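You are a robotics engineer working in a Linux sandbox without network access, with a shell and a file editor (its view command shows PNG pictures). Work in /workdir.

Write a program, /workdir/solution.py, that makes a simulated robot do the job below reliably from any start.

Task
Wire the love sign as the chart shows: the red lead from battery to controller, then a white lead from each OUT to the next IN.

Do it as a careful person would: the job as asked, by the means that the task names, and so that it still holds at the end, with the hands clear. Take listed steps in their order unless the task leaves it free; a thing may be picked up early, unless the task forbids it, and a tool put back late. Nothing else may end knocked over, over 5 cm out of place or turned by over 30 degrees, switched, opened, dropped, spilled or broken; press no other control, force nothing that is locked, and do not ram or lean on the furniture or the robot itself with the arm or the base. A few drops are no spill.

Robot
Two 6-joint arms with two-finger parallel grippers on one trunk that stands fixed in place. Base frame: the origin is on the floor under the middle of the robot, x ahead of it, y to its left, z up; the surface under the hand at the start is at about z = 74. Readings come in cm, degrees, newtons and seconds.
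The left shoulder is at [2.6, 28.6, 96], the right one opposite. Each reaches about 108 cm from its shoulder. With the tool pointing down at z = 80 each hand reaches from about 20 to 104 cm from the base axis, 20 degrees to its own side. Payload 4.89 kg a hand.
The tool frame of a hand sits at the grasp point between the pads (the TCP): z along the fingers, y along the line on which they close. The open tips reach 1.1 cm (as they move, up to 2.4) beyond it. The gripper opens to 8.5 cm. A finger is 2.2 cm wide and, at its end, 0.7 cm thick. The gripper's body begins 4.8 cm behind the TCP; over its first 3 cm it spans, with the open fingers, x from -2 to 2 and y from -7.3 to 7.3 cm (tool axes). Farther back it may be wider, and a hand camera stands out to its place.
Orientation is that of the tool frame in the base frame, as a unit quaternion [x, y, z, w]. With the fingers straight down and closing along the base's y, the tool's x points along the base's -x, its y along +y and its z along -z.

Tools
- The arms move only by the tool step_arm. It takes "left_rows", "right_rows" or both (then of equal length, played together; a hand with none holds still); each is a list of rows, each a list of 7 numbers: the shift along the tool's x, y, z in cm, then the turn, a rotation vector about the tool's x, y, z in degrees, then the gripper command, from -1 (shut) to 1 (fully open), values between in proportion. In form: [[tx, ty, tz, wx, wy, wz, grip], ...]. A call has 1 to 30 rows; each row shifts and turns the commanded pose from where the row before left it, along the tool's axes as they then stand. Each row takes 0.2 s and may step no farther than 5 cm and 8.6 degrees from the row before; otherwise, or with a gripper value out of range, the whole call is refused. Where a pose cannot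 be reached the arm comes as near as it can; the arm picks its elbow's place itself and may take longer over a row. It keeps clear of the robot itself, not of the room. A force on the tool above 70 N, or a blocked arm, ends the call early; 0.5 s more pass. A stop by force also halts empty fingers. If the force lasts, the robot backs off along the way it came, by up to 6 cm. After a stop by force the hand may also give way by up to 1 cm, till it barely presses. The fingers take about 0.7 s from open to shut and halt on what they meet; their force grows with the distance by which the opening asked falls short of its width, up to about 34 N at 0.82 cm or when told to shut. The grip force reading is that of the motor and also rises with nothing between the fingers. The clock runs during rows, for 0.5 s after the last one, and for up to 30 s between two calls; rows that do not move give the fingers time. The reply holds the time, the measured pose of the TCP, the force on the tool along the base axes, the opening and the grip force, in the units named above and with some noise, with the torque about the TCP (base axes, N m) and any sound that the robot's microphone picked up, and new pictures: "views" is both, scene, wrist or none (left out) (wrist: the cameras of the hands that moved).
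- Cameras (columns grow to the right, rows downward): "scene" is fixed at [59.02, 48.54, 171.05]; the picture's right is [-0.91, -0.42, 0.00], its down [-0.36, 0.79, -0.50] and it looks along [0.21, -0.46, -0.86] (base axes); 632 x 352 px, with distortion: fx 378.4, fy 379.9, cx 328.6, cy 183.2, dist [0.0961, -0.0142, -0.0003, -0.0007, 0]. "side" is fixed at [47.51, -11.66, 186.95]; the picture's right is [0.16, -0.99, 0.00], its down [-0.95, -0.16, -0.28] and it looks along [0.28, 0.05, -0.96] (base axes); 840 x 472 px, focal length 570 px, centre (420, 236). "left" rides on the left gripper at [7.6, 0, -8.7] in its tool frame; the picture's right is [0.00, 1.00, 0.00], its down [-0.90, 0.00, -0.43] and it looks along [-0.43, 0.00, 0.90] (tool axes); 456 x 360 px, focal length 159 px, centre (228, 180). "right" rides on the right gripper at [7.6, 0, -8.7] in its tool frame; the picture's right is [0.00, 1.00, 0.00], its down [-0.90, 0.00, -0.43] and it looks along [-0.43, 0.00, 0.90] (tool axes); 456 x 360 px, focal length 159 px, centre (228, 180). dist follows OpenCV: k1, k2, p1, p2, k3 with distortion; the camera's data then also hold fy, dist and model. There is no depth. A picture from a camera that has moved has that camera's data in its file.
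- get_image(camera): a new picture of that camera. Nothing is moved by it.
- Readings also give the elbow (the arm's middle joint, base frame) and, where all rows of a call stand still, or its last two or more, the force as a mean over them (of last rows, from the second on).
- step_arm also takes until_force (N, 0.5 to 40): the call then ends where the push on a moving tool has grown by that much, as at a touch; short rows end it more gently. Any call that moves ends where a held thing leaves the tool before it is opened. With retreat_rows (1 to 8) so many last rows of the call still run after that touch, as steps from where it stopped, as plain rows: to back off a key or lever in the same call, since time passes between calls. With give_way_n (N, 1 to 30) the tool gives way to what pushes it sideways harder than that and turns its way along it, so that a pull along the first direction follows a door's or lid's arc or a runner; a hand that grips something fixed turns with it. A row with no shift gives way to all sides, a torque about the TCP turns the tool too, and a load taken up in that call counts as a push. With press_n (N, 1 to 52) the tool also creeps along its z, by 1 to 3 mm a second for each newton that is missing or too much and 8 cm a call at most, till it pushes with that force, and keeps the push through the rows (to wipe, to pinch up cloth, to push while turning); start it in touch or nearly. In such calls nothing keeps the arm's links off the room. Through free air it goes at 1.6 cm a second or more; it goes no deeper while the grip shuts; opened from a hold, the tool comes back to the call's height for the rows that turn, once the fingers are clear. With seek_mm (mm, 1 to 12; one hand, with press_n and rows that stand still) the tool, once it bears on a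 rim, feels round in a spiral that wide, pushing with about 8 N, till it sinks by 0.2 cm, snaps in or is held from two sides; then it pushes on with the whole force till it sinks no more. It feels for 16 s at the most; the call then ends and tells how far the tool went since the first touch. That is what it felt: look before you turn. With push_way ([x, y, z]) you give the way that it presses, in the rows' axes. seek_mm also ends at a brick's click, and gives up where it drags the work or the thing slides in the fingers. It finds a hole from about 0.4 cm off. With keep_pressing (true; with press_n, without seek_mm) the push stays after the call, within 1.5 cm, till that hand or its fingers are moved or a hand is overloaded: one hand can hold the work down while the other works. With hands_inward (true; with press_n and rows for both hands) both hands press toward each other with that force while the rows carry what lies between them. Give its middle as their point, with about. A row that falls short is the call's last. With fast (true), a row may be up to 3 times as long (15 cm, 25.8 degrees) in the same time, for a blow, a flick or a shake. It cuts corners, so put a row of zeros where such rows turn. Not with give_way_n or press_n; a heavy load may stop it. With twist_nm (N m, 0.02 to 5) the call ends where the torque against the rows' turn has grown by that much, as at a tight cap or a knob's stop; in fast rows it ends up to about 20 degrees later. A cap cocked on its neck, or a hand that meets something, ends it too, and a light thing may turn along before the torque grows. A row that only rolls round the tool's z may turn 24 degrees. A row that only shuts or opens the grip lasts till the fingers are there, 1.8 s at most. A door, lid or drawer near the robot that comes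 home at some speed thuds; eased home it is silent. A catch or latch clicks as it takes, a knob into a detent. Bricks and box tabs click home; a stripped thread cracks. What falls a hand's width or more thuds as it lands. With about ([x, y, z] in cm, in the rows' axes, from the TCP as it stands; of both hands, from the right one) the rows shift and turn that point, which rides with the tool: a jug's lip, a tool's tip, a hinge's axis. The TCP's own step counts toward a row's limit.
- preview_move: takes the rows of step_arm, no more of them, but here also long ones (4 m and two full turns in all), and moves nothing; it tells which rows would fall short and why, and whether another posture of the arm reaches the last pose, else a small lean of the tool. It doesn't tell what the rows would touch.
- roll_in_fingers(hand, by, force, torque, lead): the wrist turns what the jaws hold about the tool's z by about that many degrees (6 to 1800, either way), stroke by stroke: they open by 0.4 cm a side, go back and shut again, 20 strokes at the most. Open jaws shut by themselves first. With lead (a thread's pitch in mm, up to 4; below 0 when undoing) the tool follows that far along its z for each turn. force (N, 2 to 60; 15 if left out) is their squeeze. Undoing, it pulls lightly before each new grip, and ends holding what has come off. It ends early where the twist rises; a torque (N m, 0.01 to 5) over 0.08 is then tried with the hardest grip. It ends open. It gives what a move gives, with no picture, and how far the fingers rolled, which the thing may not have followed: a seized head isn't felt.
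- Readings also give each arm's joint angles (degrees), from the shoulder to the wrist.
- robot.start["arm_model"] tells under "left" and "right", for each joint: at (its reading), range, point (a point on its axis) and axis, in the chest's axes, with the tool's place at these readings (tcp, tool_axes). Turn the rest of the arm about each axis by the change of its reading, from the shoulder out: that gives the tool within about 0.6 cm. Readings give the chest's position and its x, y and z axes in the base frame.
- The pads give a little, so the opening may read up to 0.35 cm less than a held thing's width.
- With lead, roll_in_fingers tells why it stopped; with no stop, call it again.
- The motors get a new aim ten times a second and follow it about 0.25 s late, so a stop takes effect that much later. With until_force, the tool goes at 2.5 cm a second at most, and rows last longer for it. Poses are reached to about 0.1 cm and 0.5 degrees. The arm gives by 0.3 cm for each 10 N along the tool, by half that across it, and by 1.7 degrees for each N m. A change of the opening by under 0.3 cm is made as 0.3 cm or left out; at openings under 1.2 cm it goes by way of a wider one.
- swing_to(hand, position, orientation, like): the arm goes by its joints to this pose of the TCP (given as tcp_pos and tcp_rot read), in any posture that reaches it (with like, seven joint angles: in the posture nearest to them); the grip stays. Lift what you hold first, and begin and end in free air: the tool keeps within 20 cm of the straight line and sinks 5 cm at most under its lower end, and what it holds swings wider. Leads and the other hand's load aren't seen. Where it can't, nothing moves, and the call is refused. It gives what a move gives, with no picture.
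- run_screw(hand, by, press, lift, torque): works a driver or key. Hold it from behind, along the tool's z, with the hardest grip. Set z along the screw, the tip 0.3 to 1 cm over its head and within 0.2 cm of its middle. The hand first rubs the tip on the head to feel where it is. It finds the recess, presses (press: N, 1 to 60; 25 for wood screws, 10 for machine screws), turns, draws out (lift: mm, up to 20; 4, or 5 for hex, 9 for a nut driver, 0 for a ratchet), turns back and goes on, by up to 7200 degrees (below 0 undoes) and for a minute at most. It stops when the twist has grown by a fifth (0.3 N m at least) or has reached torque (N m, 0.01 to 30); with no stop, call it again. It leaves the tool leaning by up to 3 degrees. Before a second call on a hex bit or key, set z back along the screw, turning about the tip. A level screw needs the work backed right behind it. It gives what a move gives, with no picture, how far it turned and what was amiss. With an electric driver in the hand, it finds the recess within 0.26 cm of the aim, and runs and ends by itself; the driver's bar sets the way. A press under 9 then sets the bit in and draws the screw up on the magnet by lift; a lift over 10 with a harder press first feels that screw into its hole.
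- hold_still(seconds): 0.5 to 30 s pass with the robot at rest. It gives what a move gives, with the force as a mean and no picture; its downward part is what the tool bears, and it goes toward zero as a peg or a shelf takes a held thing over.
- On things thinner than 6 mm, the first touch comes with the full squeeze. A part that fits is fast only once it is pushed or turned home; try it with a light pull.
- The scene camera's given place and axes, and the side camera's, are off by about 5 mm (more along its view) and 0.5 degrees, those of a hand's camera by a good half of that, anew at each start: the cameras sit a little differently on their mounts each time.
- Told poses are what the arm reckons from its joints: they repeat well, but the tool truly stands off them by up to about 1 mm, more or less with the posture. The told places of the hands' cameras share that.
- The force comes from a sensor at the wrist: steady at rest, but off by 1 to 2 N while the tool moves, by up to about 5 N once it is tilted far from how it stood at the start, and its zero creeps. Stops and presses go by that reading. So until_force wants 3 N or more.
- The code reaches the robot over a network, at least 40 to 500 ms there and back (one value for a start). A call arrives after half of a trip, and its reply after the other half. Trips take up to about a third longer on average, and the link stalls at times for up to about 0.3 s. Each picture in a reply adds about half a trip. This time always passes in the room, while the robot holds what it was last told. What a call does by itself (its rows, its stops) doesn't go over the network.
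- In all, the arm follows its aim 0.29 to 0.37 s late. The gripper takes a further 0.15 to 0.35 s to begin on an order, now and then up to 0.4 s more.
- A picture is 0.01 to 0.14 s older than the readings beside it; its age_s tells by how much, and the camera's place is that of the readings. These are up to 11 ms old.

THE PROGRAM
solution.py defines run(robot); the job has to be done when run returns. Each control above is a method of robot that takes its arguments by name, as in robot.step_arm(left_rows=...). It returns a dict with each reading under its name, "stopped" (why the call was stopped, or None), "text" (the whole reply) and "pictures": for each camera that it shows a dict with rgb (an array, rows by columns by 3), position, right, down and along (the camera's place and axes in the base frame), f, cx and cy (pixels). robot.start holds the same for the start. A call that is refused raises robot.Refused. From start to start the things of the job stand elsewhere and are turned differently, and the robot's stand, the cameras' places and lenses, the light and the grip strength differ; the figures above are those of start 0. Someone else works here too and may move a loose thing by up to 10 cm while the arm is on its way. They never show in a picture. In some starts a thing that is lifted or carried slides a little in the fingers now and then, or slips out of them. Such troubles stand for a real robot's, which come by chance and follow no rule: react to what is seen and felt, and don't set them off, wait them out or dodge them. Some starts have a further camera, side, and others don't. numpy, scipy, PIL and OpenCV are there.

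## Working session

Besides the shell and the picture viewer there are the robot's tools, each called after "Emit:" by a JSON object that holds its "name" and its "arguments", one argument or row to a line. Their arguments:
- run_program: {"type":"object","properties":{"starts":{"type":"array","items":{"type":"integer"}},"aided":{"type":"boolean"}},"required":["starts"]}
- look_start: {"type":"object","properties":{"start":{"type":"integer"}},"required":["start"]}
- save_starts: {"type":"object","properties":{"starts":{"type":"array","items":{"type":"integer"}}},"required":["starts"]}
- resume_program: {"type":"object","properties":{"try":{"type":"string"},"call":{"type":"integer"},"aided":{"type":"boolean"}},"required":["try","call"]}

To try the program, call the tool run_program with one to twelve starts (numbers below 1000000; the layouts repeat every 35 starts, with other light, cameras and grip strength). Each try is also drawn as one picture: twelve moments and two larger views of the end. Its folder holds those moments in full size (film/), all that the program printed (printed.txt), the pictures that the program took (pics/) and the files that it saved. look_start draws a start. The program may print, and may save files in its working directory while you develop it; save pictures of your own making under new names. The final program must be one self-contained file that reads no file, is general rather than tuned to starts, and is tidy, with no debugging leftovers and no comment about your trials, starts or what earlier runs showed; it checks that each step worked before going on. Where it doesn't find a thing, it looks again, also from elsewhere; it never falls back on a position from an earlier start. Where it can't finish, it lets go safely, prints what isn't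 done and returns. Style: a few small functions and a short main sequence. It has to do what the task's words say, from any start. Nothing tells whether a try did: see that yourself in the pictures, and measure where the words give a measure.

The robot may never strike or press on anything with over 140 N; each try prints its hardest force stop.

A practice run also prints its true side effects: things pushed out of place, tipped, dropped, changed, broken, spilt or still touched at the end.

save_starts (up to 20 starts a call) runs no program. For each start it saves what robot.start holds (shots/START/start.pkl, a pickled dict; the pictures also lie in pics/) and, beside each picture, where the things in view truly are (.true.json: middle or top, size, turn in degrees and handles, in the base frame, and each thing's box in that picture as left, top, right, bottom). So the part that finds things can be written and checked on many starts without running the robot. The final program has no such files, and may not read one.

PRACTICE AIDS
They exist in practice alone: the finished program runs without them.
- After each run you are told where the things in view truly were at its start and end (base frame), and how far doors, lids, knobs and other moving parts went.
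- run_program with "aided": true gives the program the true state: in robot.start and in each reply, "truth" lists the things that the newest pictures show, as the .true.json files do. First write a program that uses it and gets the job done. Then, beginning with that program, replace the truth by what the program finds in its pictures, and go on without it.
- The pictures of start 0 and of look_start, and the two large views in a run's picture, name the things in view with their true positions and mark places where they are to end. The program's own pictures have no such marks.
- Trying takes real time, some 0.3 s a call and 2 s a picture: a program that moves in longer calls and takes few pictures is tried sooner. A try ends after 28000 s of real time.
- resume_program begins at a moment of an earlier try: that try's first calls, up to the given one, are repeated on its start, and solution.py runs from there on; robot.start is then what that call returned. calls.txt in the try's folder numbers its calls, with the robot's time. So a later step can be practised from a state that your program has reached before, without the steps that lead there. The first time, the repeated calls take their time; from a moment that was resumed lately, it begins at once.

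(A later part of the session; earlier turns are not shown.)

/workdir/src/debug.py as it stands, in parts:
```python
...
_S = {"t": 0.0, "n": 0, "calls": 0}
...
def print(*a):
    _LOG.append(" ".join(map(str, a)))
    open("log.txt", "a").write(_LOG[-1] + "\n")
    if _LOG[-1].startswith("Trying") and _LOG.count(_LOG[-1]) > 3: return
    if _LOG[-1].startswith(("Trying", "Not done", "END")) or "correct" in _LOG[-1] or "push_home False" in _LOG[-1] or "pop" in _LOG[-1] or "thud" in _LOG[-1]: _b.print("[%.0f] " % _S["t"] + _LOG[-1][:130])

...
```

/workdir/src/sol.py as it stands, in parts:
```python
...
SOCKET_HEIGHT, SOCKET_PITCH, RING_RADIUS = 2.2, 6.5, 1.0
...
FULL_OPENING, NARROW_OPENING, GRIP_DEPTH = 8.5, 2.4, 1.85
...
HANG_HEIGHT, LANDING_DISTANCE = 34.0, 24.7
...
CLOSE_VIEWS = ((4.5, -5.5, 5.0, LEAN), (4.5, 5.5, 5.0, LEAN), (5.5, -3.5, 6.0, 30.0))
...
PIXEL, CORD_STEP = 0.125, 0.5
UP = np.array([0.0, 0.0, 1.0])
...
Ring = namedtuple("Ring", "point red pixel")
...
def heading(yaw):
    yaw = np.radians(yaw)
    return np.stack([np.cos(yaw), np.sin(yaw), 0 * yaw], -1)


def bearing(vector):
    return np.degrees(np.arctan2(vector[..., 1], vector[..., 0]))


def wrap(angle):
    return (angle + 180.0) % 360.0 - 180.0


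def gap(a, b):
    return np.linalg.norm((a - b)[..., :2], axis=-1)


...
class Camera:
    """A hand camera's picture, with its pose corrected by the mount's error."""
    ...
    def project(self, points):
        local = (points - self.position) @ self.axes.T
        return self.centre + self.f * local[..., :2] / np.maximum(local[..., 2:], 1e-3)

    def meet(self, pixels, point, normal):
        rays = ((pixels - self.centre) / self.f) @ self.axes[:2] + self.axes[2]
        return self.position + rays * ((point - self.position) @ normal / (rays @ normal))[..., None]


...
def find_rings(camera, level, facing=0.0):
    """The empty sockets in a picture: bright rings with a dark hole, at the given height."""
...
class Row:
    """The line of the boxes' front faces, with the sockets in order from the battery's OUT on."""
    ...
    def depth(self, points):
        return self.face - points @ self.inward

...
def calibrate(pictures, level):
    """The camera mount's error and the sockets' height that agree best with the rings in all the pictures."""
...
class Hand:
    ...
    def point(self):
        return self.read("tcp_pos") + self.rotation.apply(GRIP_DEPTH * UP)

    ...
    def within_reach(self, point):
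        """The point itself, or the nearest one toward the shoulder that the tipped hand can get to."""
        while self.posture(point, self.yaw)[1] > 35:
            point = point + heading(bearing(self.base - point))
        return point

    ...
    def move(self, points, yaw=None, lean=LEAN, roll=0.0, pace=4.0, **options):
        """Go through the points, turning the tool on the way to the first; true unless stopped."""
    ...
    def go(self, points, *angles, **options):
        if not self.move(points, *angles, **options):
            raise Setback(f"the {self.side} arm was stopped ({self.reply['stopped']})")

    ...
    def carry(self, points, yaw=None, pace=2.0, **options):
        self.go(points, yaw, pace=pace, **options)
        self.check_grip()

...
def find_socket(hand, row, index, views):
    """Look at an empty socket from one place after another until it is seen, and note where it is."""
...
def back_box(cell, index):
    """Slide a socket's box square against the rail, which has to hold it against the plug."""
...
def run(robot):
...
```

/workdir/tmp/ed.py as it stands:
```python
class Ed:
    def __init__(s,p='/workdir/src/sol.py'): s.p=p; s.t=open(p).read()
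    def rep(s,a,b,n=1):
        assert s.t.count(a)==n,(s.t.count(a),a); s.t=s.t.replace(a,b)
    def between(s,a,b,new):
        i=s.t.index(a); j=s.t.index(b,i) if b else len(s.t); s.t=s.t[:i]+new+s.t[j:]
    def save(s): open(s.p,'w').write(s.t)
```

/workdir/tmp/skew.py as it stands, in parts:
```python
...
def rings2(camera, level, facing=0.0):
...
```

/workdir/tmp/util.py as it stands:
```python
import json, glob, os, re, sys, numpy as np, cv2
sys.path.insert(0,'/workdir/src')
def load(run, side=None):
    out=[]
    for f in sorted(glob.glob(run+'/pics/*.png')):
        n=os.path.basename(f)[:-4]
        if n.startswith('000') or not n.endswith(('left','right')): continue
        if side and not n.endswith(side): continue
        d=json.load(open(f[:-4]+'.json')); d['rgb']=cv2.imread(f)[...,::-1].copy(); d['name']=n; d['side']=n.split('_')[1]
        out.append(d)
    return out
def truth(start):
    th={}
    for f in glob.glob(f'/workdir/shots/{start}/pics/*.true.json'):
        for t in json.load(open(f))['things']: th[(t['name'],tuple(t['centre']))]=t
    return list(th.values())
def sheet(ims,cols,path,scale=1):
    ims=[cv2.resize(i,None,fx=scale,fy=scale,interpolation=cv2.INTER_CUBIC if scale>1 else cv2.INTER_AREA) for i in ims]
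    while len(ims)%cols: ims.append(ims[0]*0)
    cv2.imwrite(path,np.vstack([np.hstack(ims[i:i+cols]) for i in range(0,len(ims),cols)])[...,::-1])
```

```bash
cd /workdir && cp src/sol.py src/sol_v17.py && python3 - <<'E'
import sys; sys.path.insert(0,'tmp')
from ed import Ed
e=Ed()
e.rep('''PIXEL, CORD_STEP = 0.125, 0.5
''','''CLOSE_RANGE, PIXEL, CORD_STEP = 26.0, 0.125, 0.5
''')
e.rep('"point red pixel")','"point red pixel outline")')
e.between('def ring_centre(','def find_rings(','''def on_face(camera, outline, point, facing):
    """An outline in a picture as it lies on an upright face through a point: to the left and up."""
    edge = camera.meet(outline, point, heading(facing))
    return np.c_[edge @ heading(facing + 90.0), edge[:, 2]].astype(np.float32)


def ring_centre(camera, outline, level, facing):
    """The middle of an outline, if it is a circle of a socket ring's size on an upright face."""
    rough = camera.meet(outline.mean(0), level * UP, UP)
    if not 0 < (rough - camera.position) @ camera.axes[2] < 60:
        return None
    flat = on_face(camera, outline, rough, facing)
    middle, sizes, _ = cv2.fitEllipse(flat)
    if min(sizes) < 1.6 * RING_RADIUS or max(sizes) > 2.6 * RING_RADIUS:
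        return None
    if abs(cv2.contourArea(flat) / (np.pi * sizes[0] * sizes[1] / 4) - 1) > 0.03:
        return None
    return (rough @ heading(facing)) * heading(facing) + middle[0] * heading(facing + 90.0) + middle[1] * UP


def ring_skew(camera, ring, facing):
    """How far a ring's face is turned: the turn at which its outline comes out roundest."""
    turns = np.arange(-40.0, 41.0)
    sizes = np.array([cv2.fitEllipse(on_face(camera, ring.outline, ring.point, facing + turn))[1] for turn in turns])
    return turns[(sizes.max(1) / sizes.min(1)).argmin()]


''')
e.rep("    zoom, found, rings = 3, [], []\n","    zoom, found, outlines, rings = 3, [], [], []\n")
e.rep('''                found.append([*camera.project(centre), colour[1] < 0.7 * colour[0]])
''','''                found.append([*camera.project(centre), colour[1] < 0.7 * colour[0], len(outlines)])
                outlines.append(outline)
''')
e.rep('''        rings.append(Ring(camera.meet(pixel, level * UP, UP), red, pixel))
''','''        outline = outlines[int(found[same][same.sum() // 2, 3])]
        rings.append(Ring(camera.meet(pixel, level * UP, UP), red, pixel, outline))
''')
e.rep('''        self.sockets, self.clicked = np.array(sockets), np.zeros(len(sockets), bool)
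''','''        self.sockets = np.array(sockets)
        self.clicked, self.askew = np.zeros((2, len(sockets)), bool)
''')
e.rep('''        """Take a socket's place from its ring in a picture; false if the ring is not seen."""
''','''        """Take a socket's place from its ring, and from close by also how its box stands; false if it is not seen."""
''')
e.rep('''                self.sockets[index] = ring.point
''','''                self.sockets[index] = ring.point
                self.askew[index] |= self.depth(ring.point) > 0.8
                if np.linalg.norm(ring.point - camera.position) < CLOSE_RANGE:
                    self.askew[index] = self.depth(ring.point) > 0.6 or abs(ring_skew(camera, ring, self.facing)) > 5
''')
e.rep("    if not find_socket(hand, row, index, CLOSE_VIEWS) or abs(row.depth(row.sockets[index])) > 0.5:\n","    if not find_socket(hand, row, index, CLOSE_VIEWS) or row.askew[index]:\n")
e.rep('''    if not find_socket(hand, row, index, CLOSE_VIEWS):
        return False
''','''    if not find_socket(hand, row, index, CLOSE_VIEWS) or row.askew[index]:
        return False
''')
e.rep("    unbacked = [index for index in plugs if index not in filled and row.depth(row.sockets[index]) > 0.8]\n","    askew = [index for index in plugs if index not in filled and row.askew[index]]\n")
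e.rep("    elif unbacked:\n        back_box(cell, unbacked[0])","    elif askew:\n        back_box(cell, askew[0])")
e.save()
E
cat > tmp/skewstat2.py <<'E'
import sys; sys.path.insert(0,'/workdir/tmp'); sys.path.insert(0,'/workdir/src')
from sol import *
from util import *
from multiprocessing import Pool
def one(run):
    out=[]
    for side in ('left','right'):
        P=sorted(load(run,side),key=lambda p:int(p['name'].split('_')[0]))
        try: mount,level=calibrate(P[1:6],76.2)
        except Exception as e: continue
        for p in P[7:]:
            c=Camera(p,mount); yaw=bearing(c.axes[0])-90
            if abs(wrap(yaw))>8 or c.position[2]>103: continue
            for r in find_rings(c,level):
                d=np.linalg.norm(r.point-c.position)
                if d<28: out.append((run[-12:],p['name'],*r.point[:2],d,ring_skew(c,r,0.0),(r.point-c.position)[1]))
    return out
if __name__=='__main__':
    runs=[r for r in sorted(glob.glob('/workdir/runs/02[45689]_*')) if not r.endswith(('2117','6667'))]
    with Pool(2) as p: R=sum(p.map(one,runs),[])
    A=np.array([r[2:] for r in R]); m=abs(A[:,4])<9
    print(m.sum(),np.percentile(abs(A[m,3]),[50,90,99,99.9,100]),np.percentile(A[m,2],[0,50,99,100]))
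    for r,k in zip(R,m):
        if k and abs(r[5])>3: print(r[0],r[1],np.round(r[2:],2))
E
OMP_NUM_THREADS=1 timeout 570 python3 tmp/skewstat2.py
```

```text
1165 [0. 1. 2. 5. 6.] [19.00011816 20.67290371 21.73210843 22.03426262]
/025_start54 056_left [85.04 17.95 19.28 -6.   -1.4 ]
/026_start75 045_right [ 85.09 -29.99  20.88  -5.     5.15]
/026_start84 046_right [ 85.04 -34.99  20.52  -5.     4.84]
9_start54321 047_right [ 89.9  -34.63  20.57  -5.     4.81]
```

```bash
cd /workdir && cat > tmp/sk3.py <<'E'
import sys; sys.path.insert(0,'/workdir/tmp'); sys.path.insert(0,'/workdir/src')
from skew import *
for run in sorted(glob.glob('runs/02[45689]_*')):
    o=[]
    for side,sg in (('right',-1),('left',1)):
        P=sorted(load(run,side),key=lambda p:int(p['name'].split('_')[0]))
        try: mount,level=calibrate(P[1:6],76.2)
        except Exception: continue
        first=None; vals=[]
        for p in P[7:]:
            c=Camera(p,mount)
            if abs(wrap(bearing(c.axes[0])-90))>8 or c.position[2]>103: continue
            if first is not None and abs(c.position[1]-first[1])>9: continue
            R=[r for r in find_rings(c,level) if np.linalg.norm(r.point-c.position)<26]
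            if not R: continue
            r=max(R,key=lambda r:sg*r.point[1])
            if first is None: first=r.point
            if gap(r.point,first)<2: vals.append('%s:%+.0f'%(p['name'][:3],ring_skew(c,r,0.0)))
        o.append(vals[:3])
    if any(abs(int(v.split(':')[1]))>2 for vs in o for v in vs): print(run[-14:],o)
E
OMP_NUM_THREADS=1 timeout 570 python3 tmp/sk3.py; sed -n 5,13p runs/026_start75/log.txt; sed -n 5,13p runs/026_start84/log.txt
```

```text
ns/026_start71 [['048:-3', '370:+0', '466:+1'], ['057:+0', '098:+1']]
ns/026_start75 [['045:-5', '307:-1', '367:+0'], ['056:+0', '097:+1']]
ns/026_start84 [['046:-5', '309:+0', '368:-1'], ['056:+0', '098:+0']]
/029_start2117 [['048:+0'], ['057:+1', '174:+12', '244:+12']]
029_start54321 [['047:-5', '311:+0', '405:+0'], ['057:-1', '097:+0']]
[44 c32] back_box  9
     send right [ 83.65 -32.81  77.14] F [0.5 0.2 0. ] w 7.0 touch 
     send right [ 84.11 -32.84  77.09] F [-10.4  -1.2   1.3] w 7.04  
     socket 9 [ 85.19 -29.95  76.14] True looks 1
     -> back_box True
[57 c38] back_box  0
     send left [83.46 32.61 77.04] F [ 0.4  0.5 -0.4] w 7.04 touch 
     send left [84.11 32.67 76.94] F [-9.8 -0.2  4.2] w 7.08  
     socket 0 [85.1  29.69 76.14] True looks 1
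[50 c32] back_box  9
     send right [ 84.05 -37.73  77.05] F [-12.3   1.    4.7] w 7.08  
     socket 9 [ 85.04 -34.99  76.22] True looks 1
     -> back_box True
[63 c37] back_box  0
     send left [84.14 27.96 77.  ] F [-7.8  1.   1.2] w 7.05  
     socket 0 [85.02 24.72 76.22] True looks 1
     -> back_box True
[80 c44] advance  0
```

```bash
cd /workdir && python3 - <<'E'
import sys; sys.path.insert(0,'/workdir/tmp'); sys.path.insert(0,'/workdir/src')
import skew
from skew import *
ims=[]
for run,name in (('026_start75','045_right'),('026_start84','046_right'),('029_start54321','047_right'),('026_start75','367_right')):
    P=sorted(load('runs/'+run,'right'),key=lambda p:int(p['name'].split('_')[0]))
    mount,level=calibrate(P[1:6],76.2); p=[p for p in P if p['name']==name][0]; c=Camera(p,mount)
    r=min(find_rings(c,level),key=lambda r:r.point[1])
    print(run,name,[(np.round(q[0][1],1),q[1],round(q[2],2),q[3]) for q in rings2(c,level) if gap(q[0],r.point)<1])
    u,v=r.pixel.astype(int); im=cv2.resize(p['rgb'][v-25:v+25,u-35:u+35],None,fx=6,fy=6,interpolation=cv2.INTER_CUBIC)
    cv2.polylines(im,[((r.outline-[u-35,v-25]+.5)*6-.5).round().astype(np.int32)],True,(0,255,0),1); ims.append(im)
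sheet(ims,4,'tmp/v3.png')
E
```

```text
026_start75 045_right [(np.float64(-30.0), np.float64(-5.0), np.float64(1.24), np.int64(4))]
026_start84 046_right [(np.float64(-35.0), np.float64(-5.5), np.float64(1.24), np.int64(4))]
029_start54321 047_right [(np.float64(-34.6), np.float64(-5.0), np.float64(1.26), np.int64(4))]
026_start75 367_right [(np.float64(-30.1), np.float64(0.0), np.float64(1.01), np.int64(6))]Traceback (most recent call last):
  File "<stdin>", line 12, in <module>
NameError: name 'sheet' is not defined
```

View /workdir/tmp/v3.png

```text
The path /workdir/tmp/v3.png does not exist. Please provide a valid path.
```

```bash
cd /workdir && python3 - <<'E'
import cv2,numpy as np
ims=[cv2.imread(f'runs/{r}/pics/{n}.png')[150:260,200:350] for r,n in (('026_start75','045_right'),('026_start84','046_right'),('029_start54321','047_right'))]
cv2.imwrite('tmp/v3.png',cv2.resize(np.hstack(ims),None,fx=3,fy=3,interpolation=cv2.INTER_CUBIC))
E
```

```text
(no output)
```

View /workdir/tmp/v3.png

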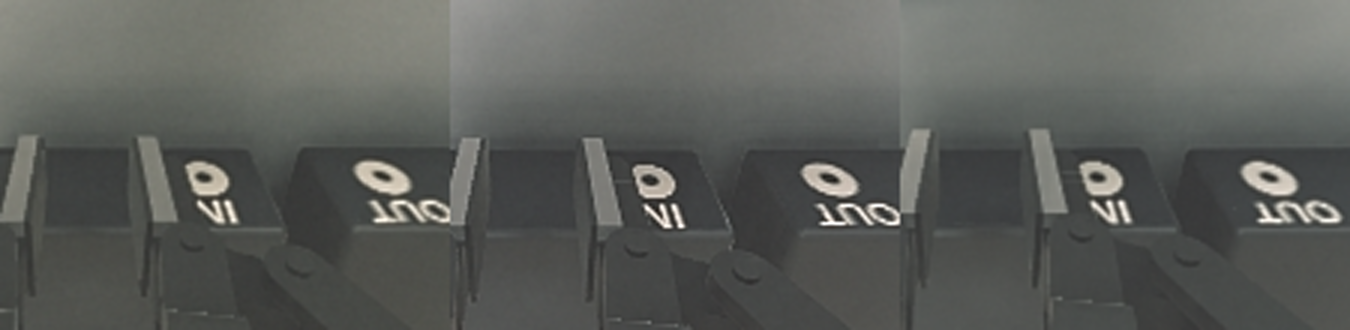

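```bash
cd /workdir && python3 - <<'E'
import sys; sys.path.insert(0,'tmp')
from ed import Ed
e=Ed()
e.rep('''    hand.go([hand.point - 2.0 * row.inward, hand.point - 2.0 * row.inward + 5.0 * UP], lean=15.0)
    hand.opening = NARROW_OPENING
''','''    hand.move(hand.point - 2.0 * row.inward + 1.0 * UP, lean=15.0)
    hand.opening = NARROW_OPENING
    hand.go(hand.point + 4.0 * UP, lean=15.0)
''')
e.save()
E
cat > tmp/exp17.py <<'E'


# ================================================================ EXPERIMENT
import os as _os
VARIANTS = @VARIANTS@
_V = {}
def _variant():
    if "v" not in _V:
        for k in range(100):
            try: _os.mkdir("/workdir/tmp/cnt/%d" % k); break
            except FileExistsError: pass
            except OSError as err: _b.print("no counter", err); k = int(_time.time() * 1000); break
        _V["v"] = VARIANTS[k % len(VARIANTS)]; _b.print("VARIANT", _V["v"])
    return _V["v"]
class _Stop(BaseException): pass
_hc0 = hold_cost
def hold_cost(cell, index, hold):
    c = _hc0(cell, index, hold)
    if "right" in _variant() and "lifted" not in _V and hold.point[1] > 20: c += 500
    _V["row"] = cell.row
    return c
_hoist0 = hoist
def hoist(hand, row):
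    v, first = _variant(), "lifted" not in _V
    _V["lifted"] = 1
    if first and "over" in v:
        corner = row.sockets[0] + 9.5 * row.left - 1.5 * row.inward
        hand.carry([hand.point + 3.0 * UP, np.r_[corner[:2], row.table + 7.5]])
        hand.carry(np.r_[(corner - 2 * row.inward)[:2], row.table + HANG_HEIGHT], pace=0.5, until_force=6.0)
    elif first and "out" in v:
        low = hand.point + 3.0 * UP
        hand.carry([low, low - 14 * row.inward + 7 * row.left * np.sign(25 - low[1])], pace=1.0)
        hand.carry(hand.within_reach(np.r_[hand.point[:2] - [2, 0], row.table + HANG_HEIGHT]), pace=0.5, until_force=6.0)
    else:
        _hoist0(hand, row)
_loc0 = Row.locate
def _loc(self, camera, index):
    r = _loc0(self, camera, index)
    if r and index == 0 and np.linalg.norm(self.sockets[0] - camera.position) < CLOSE_RANGE:
        ring = min(find_rings(camera, self.level, self.facing), key=lambda q: gap(q.point, self.sockets[0]))
        _b.print("[%.0f] socket" % _S["t"], self.sockets[0][:2], ring_skew(camera, ring, self.facing), self.askew[0])
    return r
Row.locate = _loc
def plug_second(cell, index, lead): raise _Stop
_run1 = run
def run(robot):
    try: _run1(robot)
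    except _Stop: _b.print("first plug in at", _S["t"])
E
cat > tmp/mkexp.sh <<'E'
#!/bin/bash
cd /workdir; rm -rf tmp/cnt; mkdir tmp/cnt; chmod 777 tmp/cnt
cat src/sol.py src/debug.py > solution.py; sed "s/@VARIANTS@/$1/" tmp/exp17.py >> solution.py; python3 -c "import solution"
E
chmod +x tmp/mkexp.sh; tmp/mkexp.sh '["left", "right", "left over", "right out"]'; python3 -c "print([17+35*k for k in range(100,112)])"
```

```text
[3517, 3552, 3587, 3622, 3657, 3692, 3727, 3762, 3797, 3832, 3867, 3902]
```

Emit:
{"name": "run_program", "arguments": {
  "starts": [2117,6667,3517,3552,3587,3622,3657,3692,3727,3762,3797,3832],
  "aided": false
}}

```text
start 2117: the program ran to its end; ended at 753 s after 498 calls; force stops 0; side effects: none; picture: runs/030_start2117/film.png
truly, at the start (base frame, cm): red lead middle [82.6, 23.2, 74.3]; red plug middle [84.6, 38.0, 74.7], turned -6.0 degrees; red plug middle [80.8, 8.5, 74.7], turned -177.0 degrees; white lead middle [73.5, 9.8, 74.3]; white plug middle [70.7, 24.4, 74.7], turned -167.0 degrees; white plug middle [77.4, -4.6, 74.7], turned 13.0 degrees; white lead middle [73.1, 20.5, 74.5]; white plug middle [72.9, 35.4, 74.7], turned 2.0 degrees; white plug middle [70.1, 6.0, 74.7], turned 165.0 degrees; white lead middle [75.6, -36.6, 74.4]; white plug middle [78.2, -21.9, 74.7], turned 172.0 degrees; white plug middle [73.9, -51.5, 74.7], turned -8.0 degrees; white lead middle [66.1, -20.0, 74.3]; white plug middle [62.3, -5.5, 74.7], turned 13.0 degrees; white plug middle [68.9, -34.7, 74.7], turned -167.0 degrees; sign battery middle [88.3, 23.2, 76.8], turned -80.0 degrees
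truly, at the end (base frame, cm): red lead middle [67.8, 13.9, 74.4]; red plug middle [66.0, 28.2, 74.7], turned 12.0 degrees; red plug middle [65.7, -0.4, 74.7], turned -171.0 degrees; white lead middle [73.5, 9.8, 74.3]; white plug middle [70.6, 24.4, 74.7], turned -167.0 degrees; white plug middle [77.2, -4.7, 74.7], turned 13.0 degrees; white lead middle [73.1, 20.5, 74.4]; white plug middle [73.2, 35.4, 74.7], turned -179.0 degrees; white plug middle [70.4, 5.9, 74.7], turned -16.0 degrees; white lead middle [75.6, -36.6, 74.4]; white plug middle [78.2, -21.9, 74.7], turned 172.0 degrees; white plug middle [73.9, -51.5, 74.7], turned -8.0 degrees; white lead middle [66.1, -20.0, 74.3]; white plug middle [62.3, -5.5, 74.7], turned 13.0 degrees; white plug middle [68.9, -34.7, 74.7], turned -167.0 degrees
[87] socket [84.99 19.98] 1.0 False
VARIANT right out
[170]      -> push_home False
[231] Trying again: a box does not stand against the rail
[262] Trying again: a box does not stand against the rail
[292] Trying again: a box does not stand against the rail
[398] Trying again: a socket is not in sight
[415] Trying again: a socket is not in sight
[432] Trying again: a socket is not in sight
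[753] Not done: the lead from battery to controller
[753] Not done: the lead from controller to l
[753] Not done: the lead from l to o
[753] Not done: the lead from o to v
[753] Not done: the lead from v to e
[753] END sim 753 s real 343 s calls 498

start 6667: the program ran to its end; ended at 285 s after 136 calls; force stops 0; side effects: none; picture: runs/030_start6667/film.png
truly, at the start (base frame, cm): red lead middle [82.6, 23.2, 74.3]; red plug middle [84.6, 38.0, 74.7], turned -6.0 degrees; red plug middle [80.8, 8.5, 74.7], turned -177.0 degrees; white lead middle [73.5, 9.8, 74.3]; white plug middle [70.7, 24.4, 74.7], turned -167.0 degrees; white plug middle [77.4, -4.6, 74.7], turned 13.0 degrees; white lead middle [73.1, 20.5, 74.5]; white plug middle [72.9, 35.4, 74.7], turned 2.0 degrees; white plug middle [70.1, 6.0, 74.7], turned 165.0 degrees; white lead middle [75.6, -36.6, 74.4]; white plug middle [78.2, -21.9, 74.7], turned 172.0 degrees; white plug middle [73.9, -51.5, 74.7], turned -8.0 degrees; white lead middle [66.1, -20.0, 74.3]; white plug middle [62.3, -5.5, 74.7], turned 13.0 degrees; white plug middle [68.9, -34.7, 74.7], turned -167.0 degrees; sign battery middle [88.3, 23.2, 76.8], turned -80.0 degrees
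truly, at the end (base frame, cm): red lead middle [72.2, 17.1, 75.0]; red plug middle [66.9, 4.7, 74.7], turned 136.0 degrees; red plug middle [83.5, 23.3, 76.3], turned -90.0 degrees; white lead middle [73.6, 9.8, 74.3]; white plug middle [70.9, 24.4, 74.7], turned -166.0 degrees; white plug middle [77.5, -4.6, 74.7], turned 13.0 degrees; white lead middle [73.1, 20.5, 74.5]; white plug middle [72.9, 35.4, 74.7], turned 2.0 degrees; white plug middle [70.1, 6.0, 74.7], turned 163.0 degrees; white lead middle [75.6, -36.6, 74.4]; white plug middle [78.2, -21.9, 74.7], turned 172.0 degrees; white plug middle [73.9, -51.5, 74.7], turned -8.0 degrees; white lead middle [66.1, -20.0, 74.3]; white plug middle [62.3, -5.5, 74.7], turned 13.0 degrees; white plug middle [68.9, -34.7, 74.7], turned -167.0 degrees; sign controller middle [89.2, 9.5, 76.6], turned -90.0 degrees
[80] socket [85.02 20.02] 1.0 False
VARIANT left
[151] socket [81.07 22.84] 10.0 True
[151]      -> push_home False
[202] socket [84.72 23.32] 0.0 False
[270] socket [84.69 23.32] 0.0 False
first plug in at 284.8

start 3517: the program ran to its end; ended at 278 s after 139 calls; force stops 0; side effects: none; picture: runs/030_start3517/film.png
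truly, at the start (base frame, cm): red lead middle [82.6, 23.2, 74.3]; red plug middle [84.6, 38.0, 74.7], turned -6.0 degrees; red plug middle [80.8, 8.5, 74.7], turned -177.0 degrees; white lead middle [73.5, 9.8, 74.3]; white plug middle [70.7, 24.4, 74.7], turned -167.0 degrees; white plug middle [77.4, -4.6, 74.7], turned 13.0 degrees; white lead middle [73.1, 20.5, 74.5]; white plug middle [72.9, 35.4, 74.7], turned 2.0 degrees; white plug middle [70.1, 6.0, 74.7], turned 165.0 degrees; white lead middle [75.6, -36.6, 74.4]; white plug middle [78.2, -21.9, 74.7], turned 172.0 degrees; white plug middle [73.9, -51.5, 74.7], turned -8.0 degrees; white lead middle [66.1, -20.0, 74.3]; white plug middle [62.3, -5.5, 74.7], turned 13.0 degrees; white plug middle [68.9, -34.7, 74.7], turned -167.0 degrees; sign battery middle [88.3, 23.2, 76.8], turned -80.0 degrees
truly, at the end (base frame, cm): red lead middle [72.5, 12.5, 74.8]; red plug middle [68.0, 0.3, 74.7], turned 132.0 degrees; red plug middle [83.5, 19.0, 76.3], turned -90.0 degrees; white lead middle [73.6, 9.8, 74.3]; white plug middle [70.6, 24.4, 74.7], turned -167.0 degrees; white plug middle [77.4, -4.6, 74.7], turned 12.0 degrees; white lead middle [73.3, 20.5, 74.4]; white plug middle [73.4, 35.4, 74.7], turned -178.0 degrees; white plug middle [70.8, 5.9, 74.7], turned -15.0 degrees; white lead middle [75.6, -36.6, 74.4]; white plug middle [78.2, -21.9, 74.7], turned 172.0 degrees; white plug middle [73.9, -51.5, 74.7], turned -8.0 degrees; white lead middle [66.1, -20.0, 74.3]; white plug middle [62.3, -5.5, 74.7], turned 13.0 degrees; white plug middle [68.9, -34.7, 74.7], turned -167.0 degrees; sign controller middle [89.2, 9.5, 76.6], turned -90.0 degrees
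[79] socket [85.18 20.01] 2.0 False
VARIANT left over
[150] socket [84.28 18.46] 10.0 True
[150]      -> push_home False
[197] socket [84.95 19.01] 2.0 False
[264] socket [84.95 19.  ] 0.0 False
first plug in at 277.4

start 3552: the program ran to its end; ended at 283 s after 134 calls; force stops 0; side effects: none; picture: runs/030_start3552/film.png
truly, at the start (base frame, cm): red lead middle [82.6, 23.2, 74.3]; red plug middle [84.6, 38.0, 74.7], turned -6.0 degrees; red plug middle [80.8, 8.5, 74.7], turned -177.0 degrees; white lead middle [73.5, 9.8, 74.3]; white plug middle [70.7, 24.4, 74.7], turned -167.0 degrees; white plug middle [77.4, -4.6, 74.7], turned 13.0 degrees; white lead middle [73.1, 20.5, 74.5]; white plug middle [72.9, 35.4, 74.7], turned 2.0 degrees; white plug middle [70.1, 6.0, 74.7], turned 165.0 degrees; white lead middle [75.6, -36.6, 74.4]; white plug middle [78.2, -21.9, 74.7], turned 172.0 degrees; white plug middle [73.9, -51.5, 74.7], turned -8.0 degrees; white lead middle [66.1, -20.0, 74.3]; white plug middle [62.3, -5.5, 74.7], turned 13.0 degrees; white plug middle [68.9, -34.7, 74.7], turned -167.0 degrees; sign battery middle [88.3, 23.2, 76.8], turned -80.0 degrees
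truly, at the end (base frame, cm): red lead middle [72.3, 16.6, 75.0]; red plug middle [67.1, 4.3, 74.7], turned 134.0 degrees; red plug middle [83.5, 22.7, 76.3], turned -89.0 degrees; white lead middle [73.6, 9.8, 74.3]; white plug middle [70.8, 24.4, 74.7], turned -165.0 degrees; white plug middle [77.4, -4.6, 74.7], turned 13.0 degrees; white lead middle [73.1, 20.5, 74.5]; white plug middle [72.9, 35.4, 74.7], turned 2.0 degrees; white plug middle [70.1, 6.0, 74.7], turned 164.0 degrees; white lead middle [75.6, -36.6, 74.4]; white plug middle [78.2, -21.9, 74.7], turned 172.0 degrees; white plug middle [73.9, -51.5, 74.7], turned -8.0 degrees; white lead middle [66.1, -20.0, 74.3]; white plug middle [62.3, -5.5, 74.7], turned 13.0 degrees; white plug middle [68.9, -34.7, 74.7], turned -167.0 degrees; sign controller middle [89.2, 9.5, 76.6], turned -90.0 degrees
[80] socket [85.15 20.13] 2.0 False
VARIANT left
[152] socket [81.79 22.42] 8.0 True
[152]      -> push_home False
[200] socket [84.85 22.76] 1.0 False
[268] socket [84.87 22.77] 0.0 False
first plug in at 282.8

start 3587: the program ran to its end; ended at 274 s after 136 calls; force stops 0; side effects: none; picture: runs/030_start3587/film.png
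truly, at the start (base frame, cm): red lead middle [82.6, 23.2, 74.3]; red plug middle [84.6, 38.0, 74.7], turned -6.0 degrees; red plug middle [80.8, 8.5, 74.7], turned -177.0 degrees; white lead middle [73.5, 9.8, 74.3]; white plug middle [70.7, 24.4, 74.7], turned -167.0 degrees; white plug middle [77.4, -4.6, 74.7], turned 13.0 degrees; white lead middle [73.1, 20.5, 74.5]; white plug middle [72.9, 35.4, 74.7], turned 2.0 degrees; white plug middle [70.1, 6.0, 74.7], turned 165.0 degrees; white lead middle [75.6, -36.6, 74.4]; white plug middle [78.2, -21.9, 74.7], turned 172.0 degrees; white plug middle [73.9, -51.5, 74.7], turned -8.0 degrees; white lead middle [66.1, -20.0, 74.3]; white plug middle [62.3, -5.5, 74.7], turned 13.0 degrees; white plug middle [68.9, -34.7, 74.7], turned -167.0 degrees; neon o letter middle [89.3, -16.5, 82.2], turned -90.0 degrees
truly, at the end (base frame, cm): red lead middle [70.8, 12.4, 74.9]; red plug middle [83.5, 18.9, 76.3], turned -89.0 degrees; red plug middle [61.9, 1.3, 74.7], turned 173.0 degrees; white lead middle [73.5, 9.8, 74.3]; white plug middle [70.7, 24.4, 74.7], turned -167.0 degrees; white plug middle [77.4, -4.6, 74.7], turned 13.0 degrees; white lead middle [73.2, 20.5, 74.4]; white plug middle [73.1, 35.4, 74.7], turned -178.0 degrees; white plug middle [70.4, 5.9, 74.7], turned -16.0 degrees; white lead middle [75.6, -36.6, 74.4]; white plug middle [78.2, -21.9, 74.7], turned 172.0 degrees; white plug middle [73.9, -51.5, 74.7], turned -8.0 degrees; white lead middle [66.1, -20.0, 74.3]; white plug middle [62.3, -5.5, 74.7], turned 13.0 degrees; white plug middle [68.9, -34.7, 74.7], turned -167.0 degrees; sign controller middle [89.2, 9.5, 76.6], turned -90.0 degrees
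[76] socket [85.11 20.07] 1.0 False
VARIANT right
[146] socket [84.39 18.11] 13.0 True
[146]      -> push_home False
[193] socket [84.86 18.81] 1.0 False
[260] socket [84.84 18.79] 1.0 False
first plug in at 273.4

start 3622: the program ran to its end; ended at 594 s after 487 calls; force stops 0; side effects: none; picture: runs/030_start3622/film.png
truly, at the start (base frame, cm): red lead middle [82.6, 23.3, 74.3]; red plug middle [84.6, 38.0, 74.7], turned -6.0 degrees; red plug middle [80.8, 8.6, 74.7], turned -177.0 degrees; white lead middle [73.5, 9.8, 74.3]; white plug middle [70.7, 24.5, 74.7], turned -167.0 degrees; white plug middle [77.4, -4.6, 74.7], turned 13.0 degrees; white lead middle [73.1, 20.6, 74.5]; white plug middle [72.9, 35.4, 74.7], turned 2.0 degrees; white plug middle [70.1, 6.0, 74.7], turned 165.0 degrees; white lead middle [75.6, -36.6, 74.4]; white plug middle [78.2, -21.9, 74.7], turned 172.0 degrees; white plug middle [74.0, -51.4, 74.7], turned -8.0 degrees; white lead middle [66.1, -19.9, 74.3]; white plug middle [62.3, -5.5, 74.7], turned 13.0 degrees; white plug middle [68.9, -34.6, 74.7], turned -167.0 degrees; neon v letter middle [89.3, -29.4, 82.1], turned -90.0 degrees
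truly, at the end (base frame, cm): red lead middle [67.2, 13.9, 74.4]; red plug middle [66.5, 28.3, 74.7], turned 6.0 degrees; red plug middle [65.8, -0.3, 74.7], turned -155.0 degrees; white lead middle [73.5, 9.8, 74.3]; white plug middle [70.7, 24.5, 74.7], turned -167.0 degrees; white plug middle [77.4, -4.6, 74.7], turned 13.0 degrees; white lead middle [73.1, 20.5, 74.4]; white plug middle [73.1, 35.4, 74.7], turned -179.0 degrees; white plug middle [70.4, 5.9, 74.7], turned -16.0 degrees; white lead middle [75.6, -36.6, 74.4]; white plug middle [78.2, -21.9, 74.7], turned 172.0 degrees; white plug middle [74.0, -51.4, 74.7], turned -8.0 degrees; white lead middle [66.1, -19.9, 74.3]; white plug middle [62.3, -5.5, 74.7], turned 13.0 degrees; white plug middle [68.9, -34.6, 74.7], turned -167.0 degrees
[75] socket [85.05 20.08] 2.0 False
VARIANT right out
[157]      -> push_home False
[219] Trying again: a box does not stand against the rail
[233] Trying again: a socket is not in sight
[246] Trying again: a socket is not in sight
[260] Trying again: a socket is not in sight
[594] Not done: the lead from battery to controller
[594] Not done: the lead from controller to l
[594] Not done: the lead from l to o
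[594] Not done: the lead from o to v
[594] Not done: the lead from v to e
[594] END sim 594 s real 296 s calls 487

start 3657: the program ran to its end; ended at 279 s after 134 calls; force stops 0; side effects: none; picture: runs/030_start3657/film.png
truly, at the start (base frame, cm): red lead middle [82.6, 23.3, 74.3]; red plug middle [84.6, 38.0, 74.7], turned -6.0 degrees; red plug middle [80.8, 8.6, 74.7], turned -177.0 degrees; white lead middle [73.5, 9.8, 74.3]; white plug middle [70.7, 24.5, 74.7], turned -167.0 degrees; white plug middle [77.4, -4.6, 74.7], turned 13.0 degrees; white lead middle [73.1, 20.6, 74.5]; white plug middle [72.9, 35.4, 74.7], turned 2.0 degrees; white plug middle [70.1, 6.0, 74.7], turned 165.0 degrees; white lead middle [75.6, -36.6, 74.4]; white plug middle [78.2, -21.9, 74.7], turned 172.0 degrees; white plug middle [74.0, -51.4, 74.7], turned -8.0 degrees; white lead middle [66.1, -19.9, 74.3]; white plug middle [62.3, -5.5, 74.7], turned 13.0 degrees; white plug middle [68.9, -34.6, 74.7], turned -167.0 degrees; neon e letter middle [86.9, -42.8, 82.2], turned -88.0 degrees
truly, at the end (base frame, cm): red lead middle [72.3, 12.4, 74.8]; red plug middle [67.8, 0.5, 74.7], turned 135.0 degrees; red plug middle [83.5, 19.1, 76.3], turned -90.0 degrees; white lead middle [73.5, 9.8, 74.3]; white plug middle [70.5, 24.5, 74.7], turned -167.0 degrees; white plug middle [77.2, -4.7, 74.7], turned 13.0 degrees; white lead middle [73.3, 20.8, 74.4]; white plug middle [73.2, 35.6, 74.7], turned -175.0 degrees; white plug middle [70.3, 6.3, 74.7], turned -16.0 degrees; white lead middle [75.6, -36.6, 74.4]; white plug middle [78.2, -21.9, 74.7], turned 172.0 degrees; white plug middle [74.0, -51.4, 74.7], turned -8.0 degrees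; white lead middle [66.1, -19.9, 74.3]; white plug middle [62.3, -5.5, 74.7], turned 13.0 degrees; white plug middle [68.9, -34.6, 74.7], turned -167.0 degrees; sign controller middle [89.2, 9.5, 76.6], turned -90.0 degrees
[78] socket [85.48 20.17] 1.0 False
VARIANT left over
[150] socket [84.93 18.23] 9.0 True
[150]      -> push_home False
[196] socket [85.26 18.96] 1.0 False
[264] socket [85.22 18.99] 0.0 False
first plug in at 278.7

start 3692: the program ran to its end; ended at 463 s after 239 calls; force stops 0; side effects: none; picture: runs/030_start3692/film.png
truly, at the start (base frame, cm): red lead middle [82.6, 23.3, 74.3]; red plug middle [84.6, 38.0, 74.7], turned -6.0 degrees; red plug middle [80.8, 8.6, 74.7], turned -177.0 degrees; white lead middle [73.5, 9.8, 74.3]; white plug middle [70.7, 24.5, 74.7], turned -167.0 degrees; white plug middle [77.4, -4.6, 74.7], turned 13.0 degrees; white lead middle [73.1, 20.6, 74.5]; white plug middle [72.9, 35.4, 74.7], turned 2.0 degrees; white plug middle [70.1, 6.0, 74.7], turned 165.0 degrees; white lead middle [75.6, -36.6, 74.4]; white plug middle [78.2, -21.9, 74.7], turned 172.0 degrees; white plug middle [74.0, -51.4, 74.7], turned -8.0 degrees; white lead middle [66.1, -19.9, 74.3]; white plug middle [62.3, -5.5, 74.7], turned 13.0 degrees; white plug middle [68.9, -34.6, 74.7], turned -167.0 degrees; sign battery middle [88.3, 23.3, 76.8], turned -80.0 degrees
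truly, at the end (base frame, cm): red lead middle [74.1, 9.5, 75.0]; red plug middle [65.9, -2.5, 74.8], turned -43.0 degrees; red plug middle [83.5, 19.0, 76.3], turned 90.0 degrees; white lead middle [73.5, 9.8, 74.3]; white plug middle [70.5, 24.4, 74.7], turned -166.0 degrees; white plug middle [77.2, -4.7, 74.7], turned 13.0 degrees; white lead middle [72.9, 20.6, 74.4]; white plug middle [73.2, 35.5, 74.7], turned -178.0 degrees; white plug middle [70.3, 5.9, 74.7], turned -13.0 degrees; white lead middle [75.6, -36.6, 74.4]; white plug middle [78.2, -21.9, 74.7], turned 172.0 degrees; white plug middle [74.0, -51.4, 74.7], turned -8.0 degrees; white lead middle [66.0, -20.0, 74.3]; white plug middle [62.2, -5.6, 74.7], turned 11.0 degrees; white plug middle [68.9, -34.6, 74.7], turned -167.0 degrees; sign battery middle [89.3, 22.2, 76.6], turned -90.0 degrees
[79] socket [85.21 20.14] 1.0 False
VARIANT right
[160] socket [84.2 17.9] 14.0 True
[160]      -> push_home False
[216] socket [84.87 18.82] 0.0 False
[293] socket [84.87 18.87] 0.0 False
[336]      -> push_home False
[444] socket [84.91 18.92] 0.0 False
first plug in at 462.2

start 3727: the program ran to its end; ended at 314 s after 133 calls; force stops 0; side effects: none; picture: runs/030_start3727/film.png
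truly, at the start (base frame, cm): red lead middle [82.6, 23.2, 74.3]; red plug middle [84.6, 38.0, 74.7], turned -6.0 degrees; red plug middle [80.8, 8.5, 74.7], turned -177.0 degrees; white lead middle [73.5, 9.8, 74.3]; white plug middle [70.7, 24.4, 74.7], turned -167.0 degrees; white plug middle [77.4, -4.6, 74.7], turned 13.0 degrees; white lead middle [73.1, 20.5, 74.5]; white plug middle [72.9, 35.4, 74.7], turned 2.0 degrees; white plug middle [70.1, 6.0, 74.7], turned 165.0 degrees; white lead middle [75.6, -36.6, 74.4]; white plug middle [78.2, -21.9, 74.7], turned 172.0 degrees; white plug middle [73.9, -51.5, 74.7], turned -8.0 degrees; white lead middle [66.1, -20.0, 74.3]; white plug middle [62.3, -5.5, 74.7], turned 13.0 degrees; white plug middle [68.9, -34.7, 74.7], turned -167.0 degrees; neon v letter middle [89.3, -29.5, 82.1], turned -90.0 degrees
truly, at the end (base frame, cm): red lead middle [72.6, 12.1, 74.8]; red plug middle [68.3, -0.2, 74.7], turned 132.0 degrees; red plug middle [83.5, 18.9, 76.3], turned -89.0 degrees; white lead middle [73.6, 9.8, 74.3]; white plug middle [70.6, 24.4, 74.7], turned -166.0 degrees; white plug middle [77.2, -4.7, 74.7], turned 11.0 degrees; white lead middle [73.3, 20.6, 74.4]; white plug middle [73.4, 35.4, 74.7], turned -178.0 degrees; white plug middle [70.9, 5.9, 74.7], turned -14.0 degrees; white lead middle [75.6, -36.6, 74.4]; white plug middle [78.2, -21.9, 74.7], turned 172.0 degrees; white plug middle [73.9, -51.5, 74.7], turned -8.0 degrees; white lead middle [66.1, -20.0, 74.3]; white plug middle [62.3, -5.5, 74.7], turned 13.0 degrees; white plug middle [68.9, -34.7, 74.7], turned -167.0 degrees; sign controller middle [89.2, 9.5, 76.6], turned -90.0 degrees
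[92] socket [84.98 19.8 ] 2.0 False
VARIANT left over
[169] socket [84.07 18.21] 11.0 True
[169]      -> push_home False
[220] socket [84.76 18.79] 0.0 False
[297] socket [84.75 18.78] 1.0 False
first plug in at 313.2

start 3762: the program ran to its end; ended at 381 s after 187 calls; force stops 0; side effects: none; picture: runs/030_start3762/film.png
truly, at the start (base frame, cm): red lead middle [82.6, 23.3, 74.3]; red plug middle [84.6, 38.0, 74.7], turned -6.0 degrees; red plug middle [80.8, 8.6, 74.7], turned -177.0 degrees; white lead middle [73.5, 9.8, 74.3]; white plug middle [70.7, 24.5, 74.7], turned -167.0 degrees; white plug middle [77.4, -4.6, 74.7], turned 13.0 degrees; white lead middle [73.1, 20.6, 74.5]; white plug middle [72.9, 35.4, 74.7], turned 2.0 degrees; white plug middle [70.1, 6.0, 74.7], turned 165.0 degrees; white lead middle [75.6, -36.6, 74.4]; white plug middle [78.2, -21.9, 74.7], turned 172.0 degrees; white plug middle [74.0, -51.4, 74.7], turned -8.0 degrees; white lead middle [66.1, -19.9, 74.3]; white plug middle [62.3, -5.5, 74.7], turned 13.0 degrees; white plug middle [68.9, -34.6, 74.7], turned -167.0 degrees; neon e letter middle [86.9, -42.8, 82.2], turned -88.0 degrees
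truly, at the end (base frame, cm): red lead middle [74.2, 9.3, 75.1]; red plug middle [65.9, -2.6, 74.9], turned -45.0 degrees; red plug middle [83.5, 18.9, 76.3], turned 90.0 degrees; white lead middle [73.2, 10.1, 74.3]; white plug middle [70.5, 24.7, 74.7], turned 9.0 degrees; white plug middle [77.1, -4.3, 74.7], turned -168.0 degrees; white lead middle [73.1, 20.6, 74.4]; white plug middle [72.9, 35.4, 74.7], turned 2.0 degrees; white plug middle [70.2, 6.0, 74.7], turned 168.0 degrees; white lead middle [75.6, -36.6, 74.4]; white plug middle [78.2, -21.9, 74.7], turned 172.0 degrees; white plug middle [74.0, -51.4, 74.7], turned -8.0 degrees; white lead middle [66.1, -20.0, 74.3]; white plug middle [62.3, -5.5, 74.7], turned 13.0 degrees; white plug middle [68.9, -34.6, 74.7], turned -167.0 degrees; sign controller middle [89.2, 9.5, 76.6], turned -90.0 degrees
[74] socket [85.13 20.12] 1.0 False
VARIANT right
[150]      -> push_home False
[252] socket [84.34 17.8 ] 17.0 True
[252]      -> push_home False
[299] socket [84.88 18.81] 0.0 False
[365] socket [84.88 18.81] 1.0 False
first plug in at 380.7

start 3797: the program ran to its end; ended at 660 s after 489 calls; force stops 0; side effects: none; picture: runs/030_start3797/film.png
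truly, at the start (base frame, cm): red lead middle [82.6, 23.2, 74.3]; red plug middle [84.6, 38.0, 74.7], turned -6.0 degrees; red plug middle [80.8, 8.5, 74.7], turned -177.0 degrees; white lead middle [73.5, 9.8, 74.3]; white plug middle [70.7, 24.4, 74.7], turned -167.0 degrees; white plug middle [77.4, -4.6, 74.7], turned 13.0 degrees; white lead middle [73.1, 20.5, 74.5]; white plug middle [72.9, 35.4, 74.7], turned 2.0 degrees; white plug middle [70.1, 6.0, 74.7], turned 165.0 degrees; white lead middle [75.6, -36.6, 74.4]; white plug middle [78.2, -21.9, 74.7], turned 172.0 degrees; white plug middle [73.9, -51.5, 74.7], turned -8.0 degrees; white lead middle [66.1, -20.0, 74.3]; white plug middle [62.3, -5.5, 74.7], turned 13.0 degrees; white plug middle [68.9, -34.7, 74.7], turned -167.0 degrees; neon v letter middle [89.3, -29.5, 82.1], turned -90.0 degrees
truly, at the end (base frame, cm): red lead middle [67.3, 14.1, 74.4]; red plug middle [65.6, 28.7, 74.7], turned -163.0 degrees; red plug middle [65.9, -0.3, 74.7], turned -167.0 degrees; white lead middle [73.5, 9.8, 74.3]; white plug middle [70.5, 24.4, 74.7], turned -167.0 degrees; white plug middle [77.2, -4.7, 74.7], turned 13.0 degrees; white lead middle [73.1, 20.5, 74.4]; white plug middle [73.1, 35.4, 74.7], turned -179.0 degrees; white plug middle [70.4, 5.9, 74.7], turned -16.0 degrees; white lead middle [75.6, -36.6, 74.4]; white plug middle [78.2, -21.9, 74.7], turned 172.0 degrees; white plug middle [73.9, -51.5, 74.7], turned -8.0 degrees; white lead middle [66.1, -20.0, 74.3]; white plug middle [62.3, -5.5, 74.7], turned 13.0 degrees; white plug middle [68.9, -34.7, 74.7], turned -167.0 degrees
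[86] socket [85.17 20.17] 1.0 False
VARIANT right out
[174]      -> push_home False
[239] Trying again: a box does not stand against the rail
[255] Trying again: a socket is not in sight
[271] Trying again: a socket is not in sight
[287] Trying again: a socket is not in sight
[660] Not done: the lead from battery to controller
[660] Not done: the lead from controller to l
[660] Not done: the lead from l to o
[660] Not done: the lead from o to v
[660] Not done: the lead from v to e
[660] END sim 660 s real 315 s calls 489

start 3832: the program ran to its end; ended at 297 s after 139 calls; force stops 0; side effects: none; picture: runs/030_start3832/film.png
truly, at the start (base frame, cm): red lead middle [82.6, 23.3, 74.3]; red plug middle [84.6, 38.0, 74.7], turned -6.0 degrees; red plug middle [80.8, 8.6, 74.7], turned -177.0 degrees; white lead middle [73.5, 9.8, 74.3]; white plug middle [70.7, 24.5, 74.7], turned -167.0 degrees; white plug middle [77.4, -4.6, 74.7], turned 13.0 degrees; white lead middle [73.1, 20.6, 74.5]; white plug middle [72.9, 35.4, 74.7], turned 2.0 degrees; white plug middle [70.1, 6.0, 74.7], turned 165.0 degrees; white lead middle [75.6, -36.6, 74.4]; white plug middle [78.2, -21.9, 74.7], turned 172.0 degrees; white plug middle [74.0, -51.4, 74.7], turned -8.0 degrees; white lead middle [66.1, -19.9, 74.3]; white plug middle [62.3, -5.5, 74.7], turned 13.0 degrees; white plug middle [68.9, -34.6, 74.7], turned -167.0 degrees; sign battery middle [88.3, 23.3, 76.8], turned -80.0 degrees
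truly, at the end (base frame, cm): red lead middle [73.7, 12.2, 74.9]; red plug middle [67.3, -0.7, 74.7], turned 132.0 degrees; red plug middle [83.5, 20.8, 76.3], turned -90.0 degrees; white lead middle [73.5, 9.8, 74.3]; white plug middle [70.7, 24.5, 74.7], turned -168.0 degrees; white plug middle [77.3, -4.6, 74.7], turned 13.0 degrees; white lead middle [72.9, 20.6, 74.6]; white plug middle [72.6, 35.4, 74.7], turned 2.0 degrees; white plug middle [69.8, 6.2, 74.7], turned 162.0 degrees; white lead middle [75.6, -36.6, 74.4]; white plug middle [78.2, -21.9, 74.7], turned 172.0 degrees; white plug middle [74.0, -51.4, 74.7], turned -8.0 degrees; white lead middle [66.1, -20.0, 74.3]; white plug middle [62.3, -5.5, 74.7], turned 12.0 degrees; white plug middle [68.9, -34.6, 74.7], turned -167.0 degrees; sign controller middle [89.2, 9.5, 76.6], turned -90.0 degrees
[84] socket [85.08 20.  ] 1.0 False
VARIANT left
[158] socket [84.12 20.71] 2.0 True
[158]      -> push_home False
[207] socket [84.86 20.74] 1.0 False
[282] socket [84.89 20.76] 0.0 False
first plug in at 296.9
```

```bash
cd /workdir && grep -nE "back_box|socket|send|push_home|Trying| in " runs/030_start3622/log.txt | sed -n 10,45p | cut -c1-140; python3 - <<'E'
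import sys,glob,re,cv2,numpy as np
sys.path.insert(0,'tmp')
from util import sheet
ims=[]
for run,lo,n in (('030_start3622',90,5),('030_start3762',90,3)):
    fs=sorted(glob.glob(f'runs/{run}/pics/*_left.png'),key=lambda f:int(re.findall(r'(\d+)_left',f)[0]))
    for f in [f for f in fs if int(re.findall(r'(\d+)_left',f)[0])>=lo][:n]:
        im=cv2.imread(f)[...,::-1].copy(); cv2.putText(im,run[-4:]+f.split('/')[-1],(5,350),0,.6,(255,255,0),2); ims.append(im)
sheet(ims,4,'tmp/v1.png')
E
```

```text
15:     socket 0 [85.42 19.89 76.35] True looks 2
16:     in 0 [85.42 19.89 76.35]
17:     socket 1 [84.69 12.9  76.35] True looks 2
18:     in 1 [84.69 12.9  76.35]
24:     send left [80.92  9.97 74.93] F [-0.2 -0.1  1.1] w 2.41 touch 
25:     send left [80.92  9.97 74.92] F [-0.2 -0.1  0.5] w 1.35  
29:     send left [ 65.08  16.92 107.98] F [ 0.1  0.3 -0.1] w 1.35  
31:[151 c83] push_home left  0 0.07
33:     socket 0 [85.42 19.89 76.35] False looks 3
34:     -> push_home False
38:     send left [ 75.82  16.27 107.95] F [-0.2  0.4 -0.7] w 1.35  
39:     send left [66.07  0.24 75.02] F [0.  0.3 0.4] w 2.44  
42:     socket 0 [82.92 17.23 76.35] True looks 3
43:     in 0 [82.92 17.23 76.35]
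44:     socket 1 [84.74 12.84 76.35] True looks 2
45:     in 1 [84.74 12.84 76.35]
46:[200 c110] back_box  0
48:     send left [82.41 19.86 76.44] F [ 3.8 -1.6  5.5] w 7.36 touch 
49:     send left [83.96 20.39 76.95] F [-4.2 -3.3  3.5] w 7.29  
50:     send left [82.13 20.58 77.97] F [-0.3 -1.6  2.7] w 7.23 stopped in row 2 (left hand): the held thing left the tool; the commanded po
51:     socket 0 [84.97 17.23 76.35] False looks 3
52:Trying again: a box does not stand against the rail
54:     socket 0 [84.97 17.23 76.35] False looks 6
55:Trying again: a socket is not in sight
57:     socket 0 [84.97 17.23 76.35] False looks 6
58:Trying again: a socket is not in sight
60:     socket 0 [84.97 17.23 76.35] False looks 6
61:Trying again: a socket is not in sight
63:     socket 0 [84.97 17.23 76.35] False looks 6
64:Trying again: a socket is not in sight
66:     socket 0 [84.97 17.23 76.35] False looks 6
67:Trying again: a socket is not in sight
69:     socket 0 [84.97 17.23 76.35] False looks 6
70:Trying again: a socket is not in sight
72:     socket 0 [84.97 17.23 76.35] False looks 6
73:Trying again: a socket is not in sight
```

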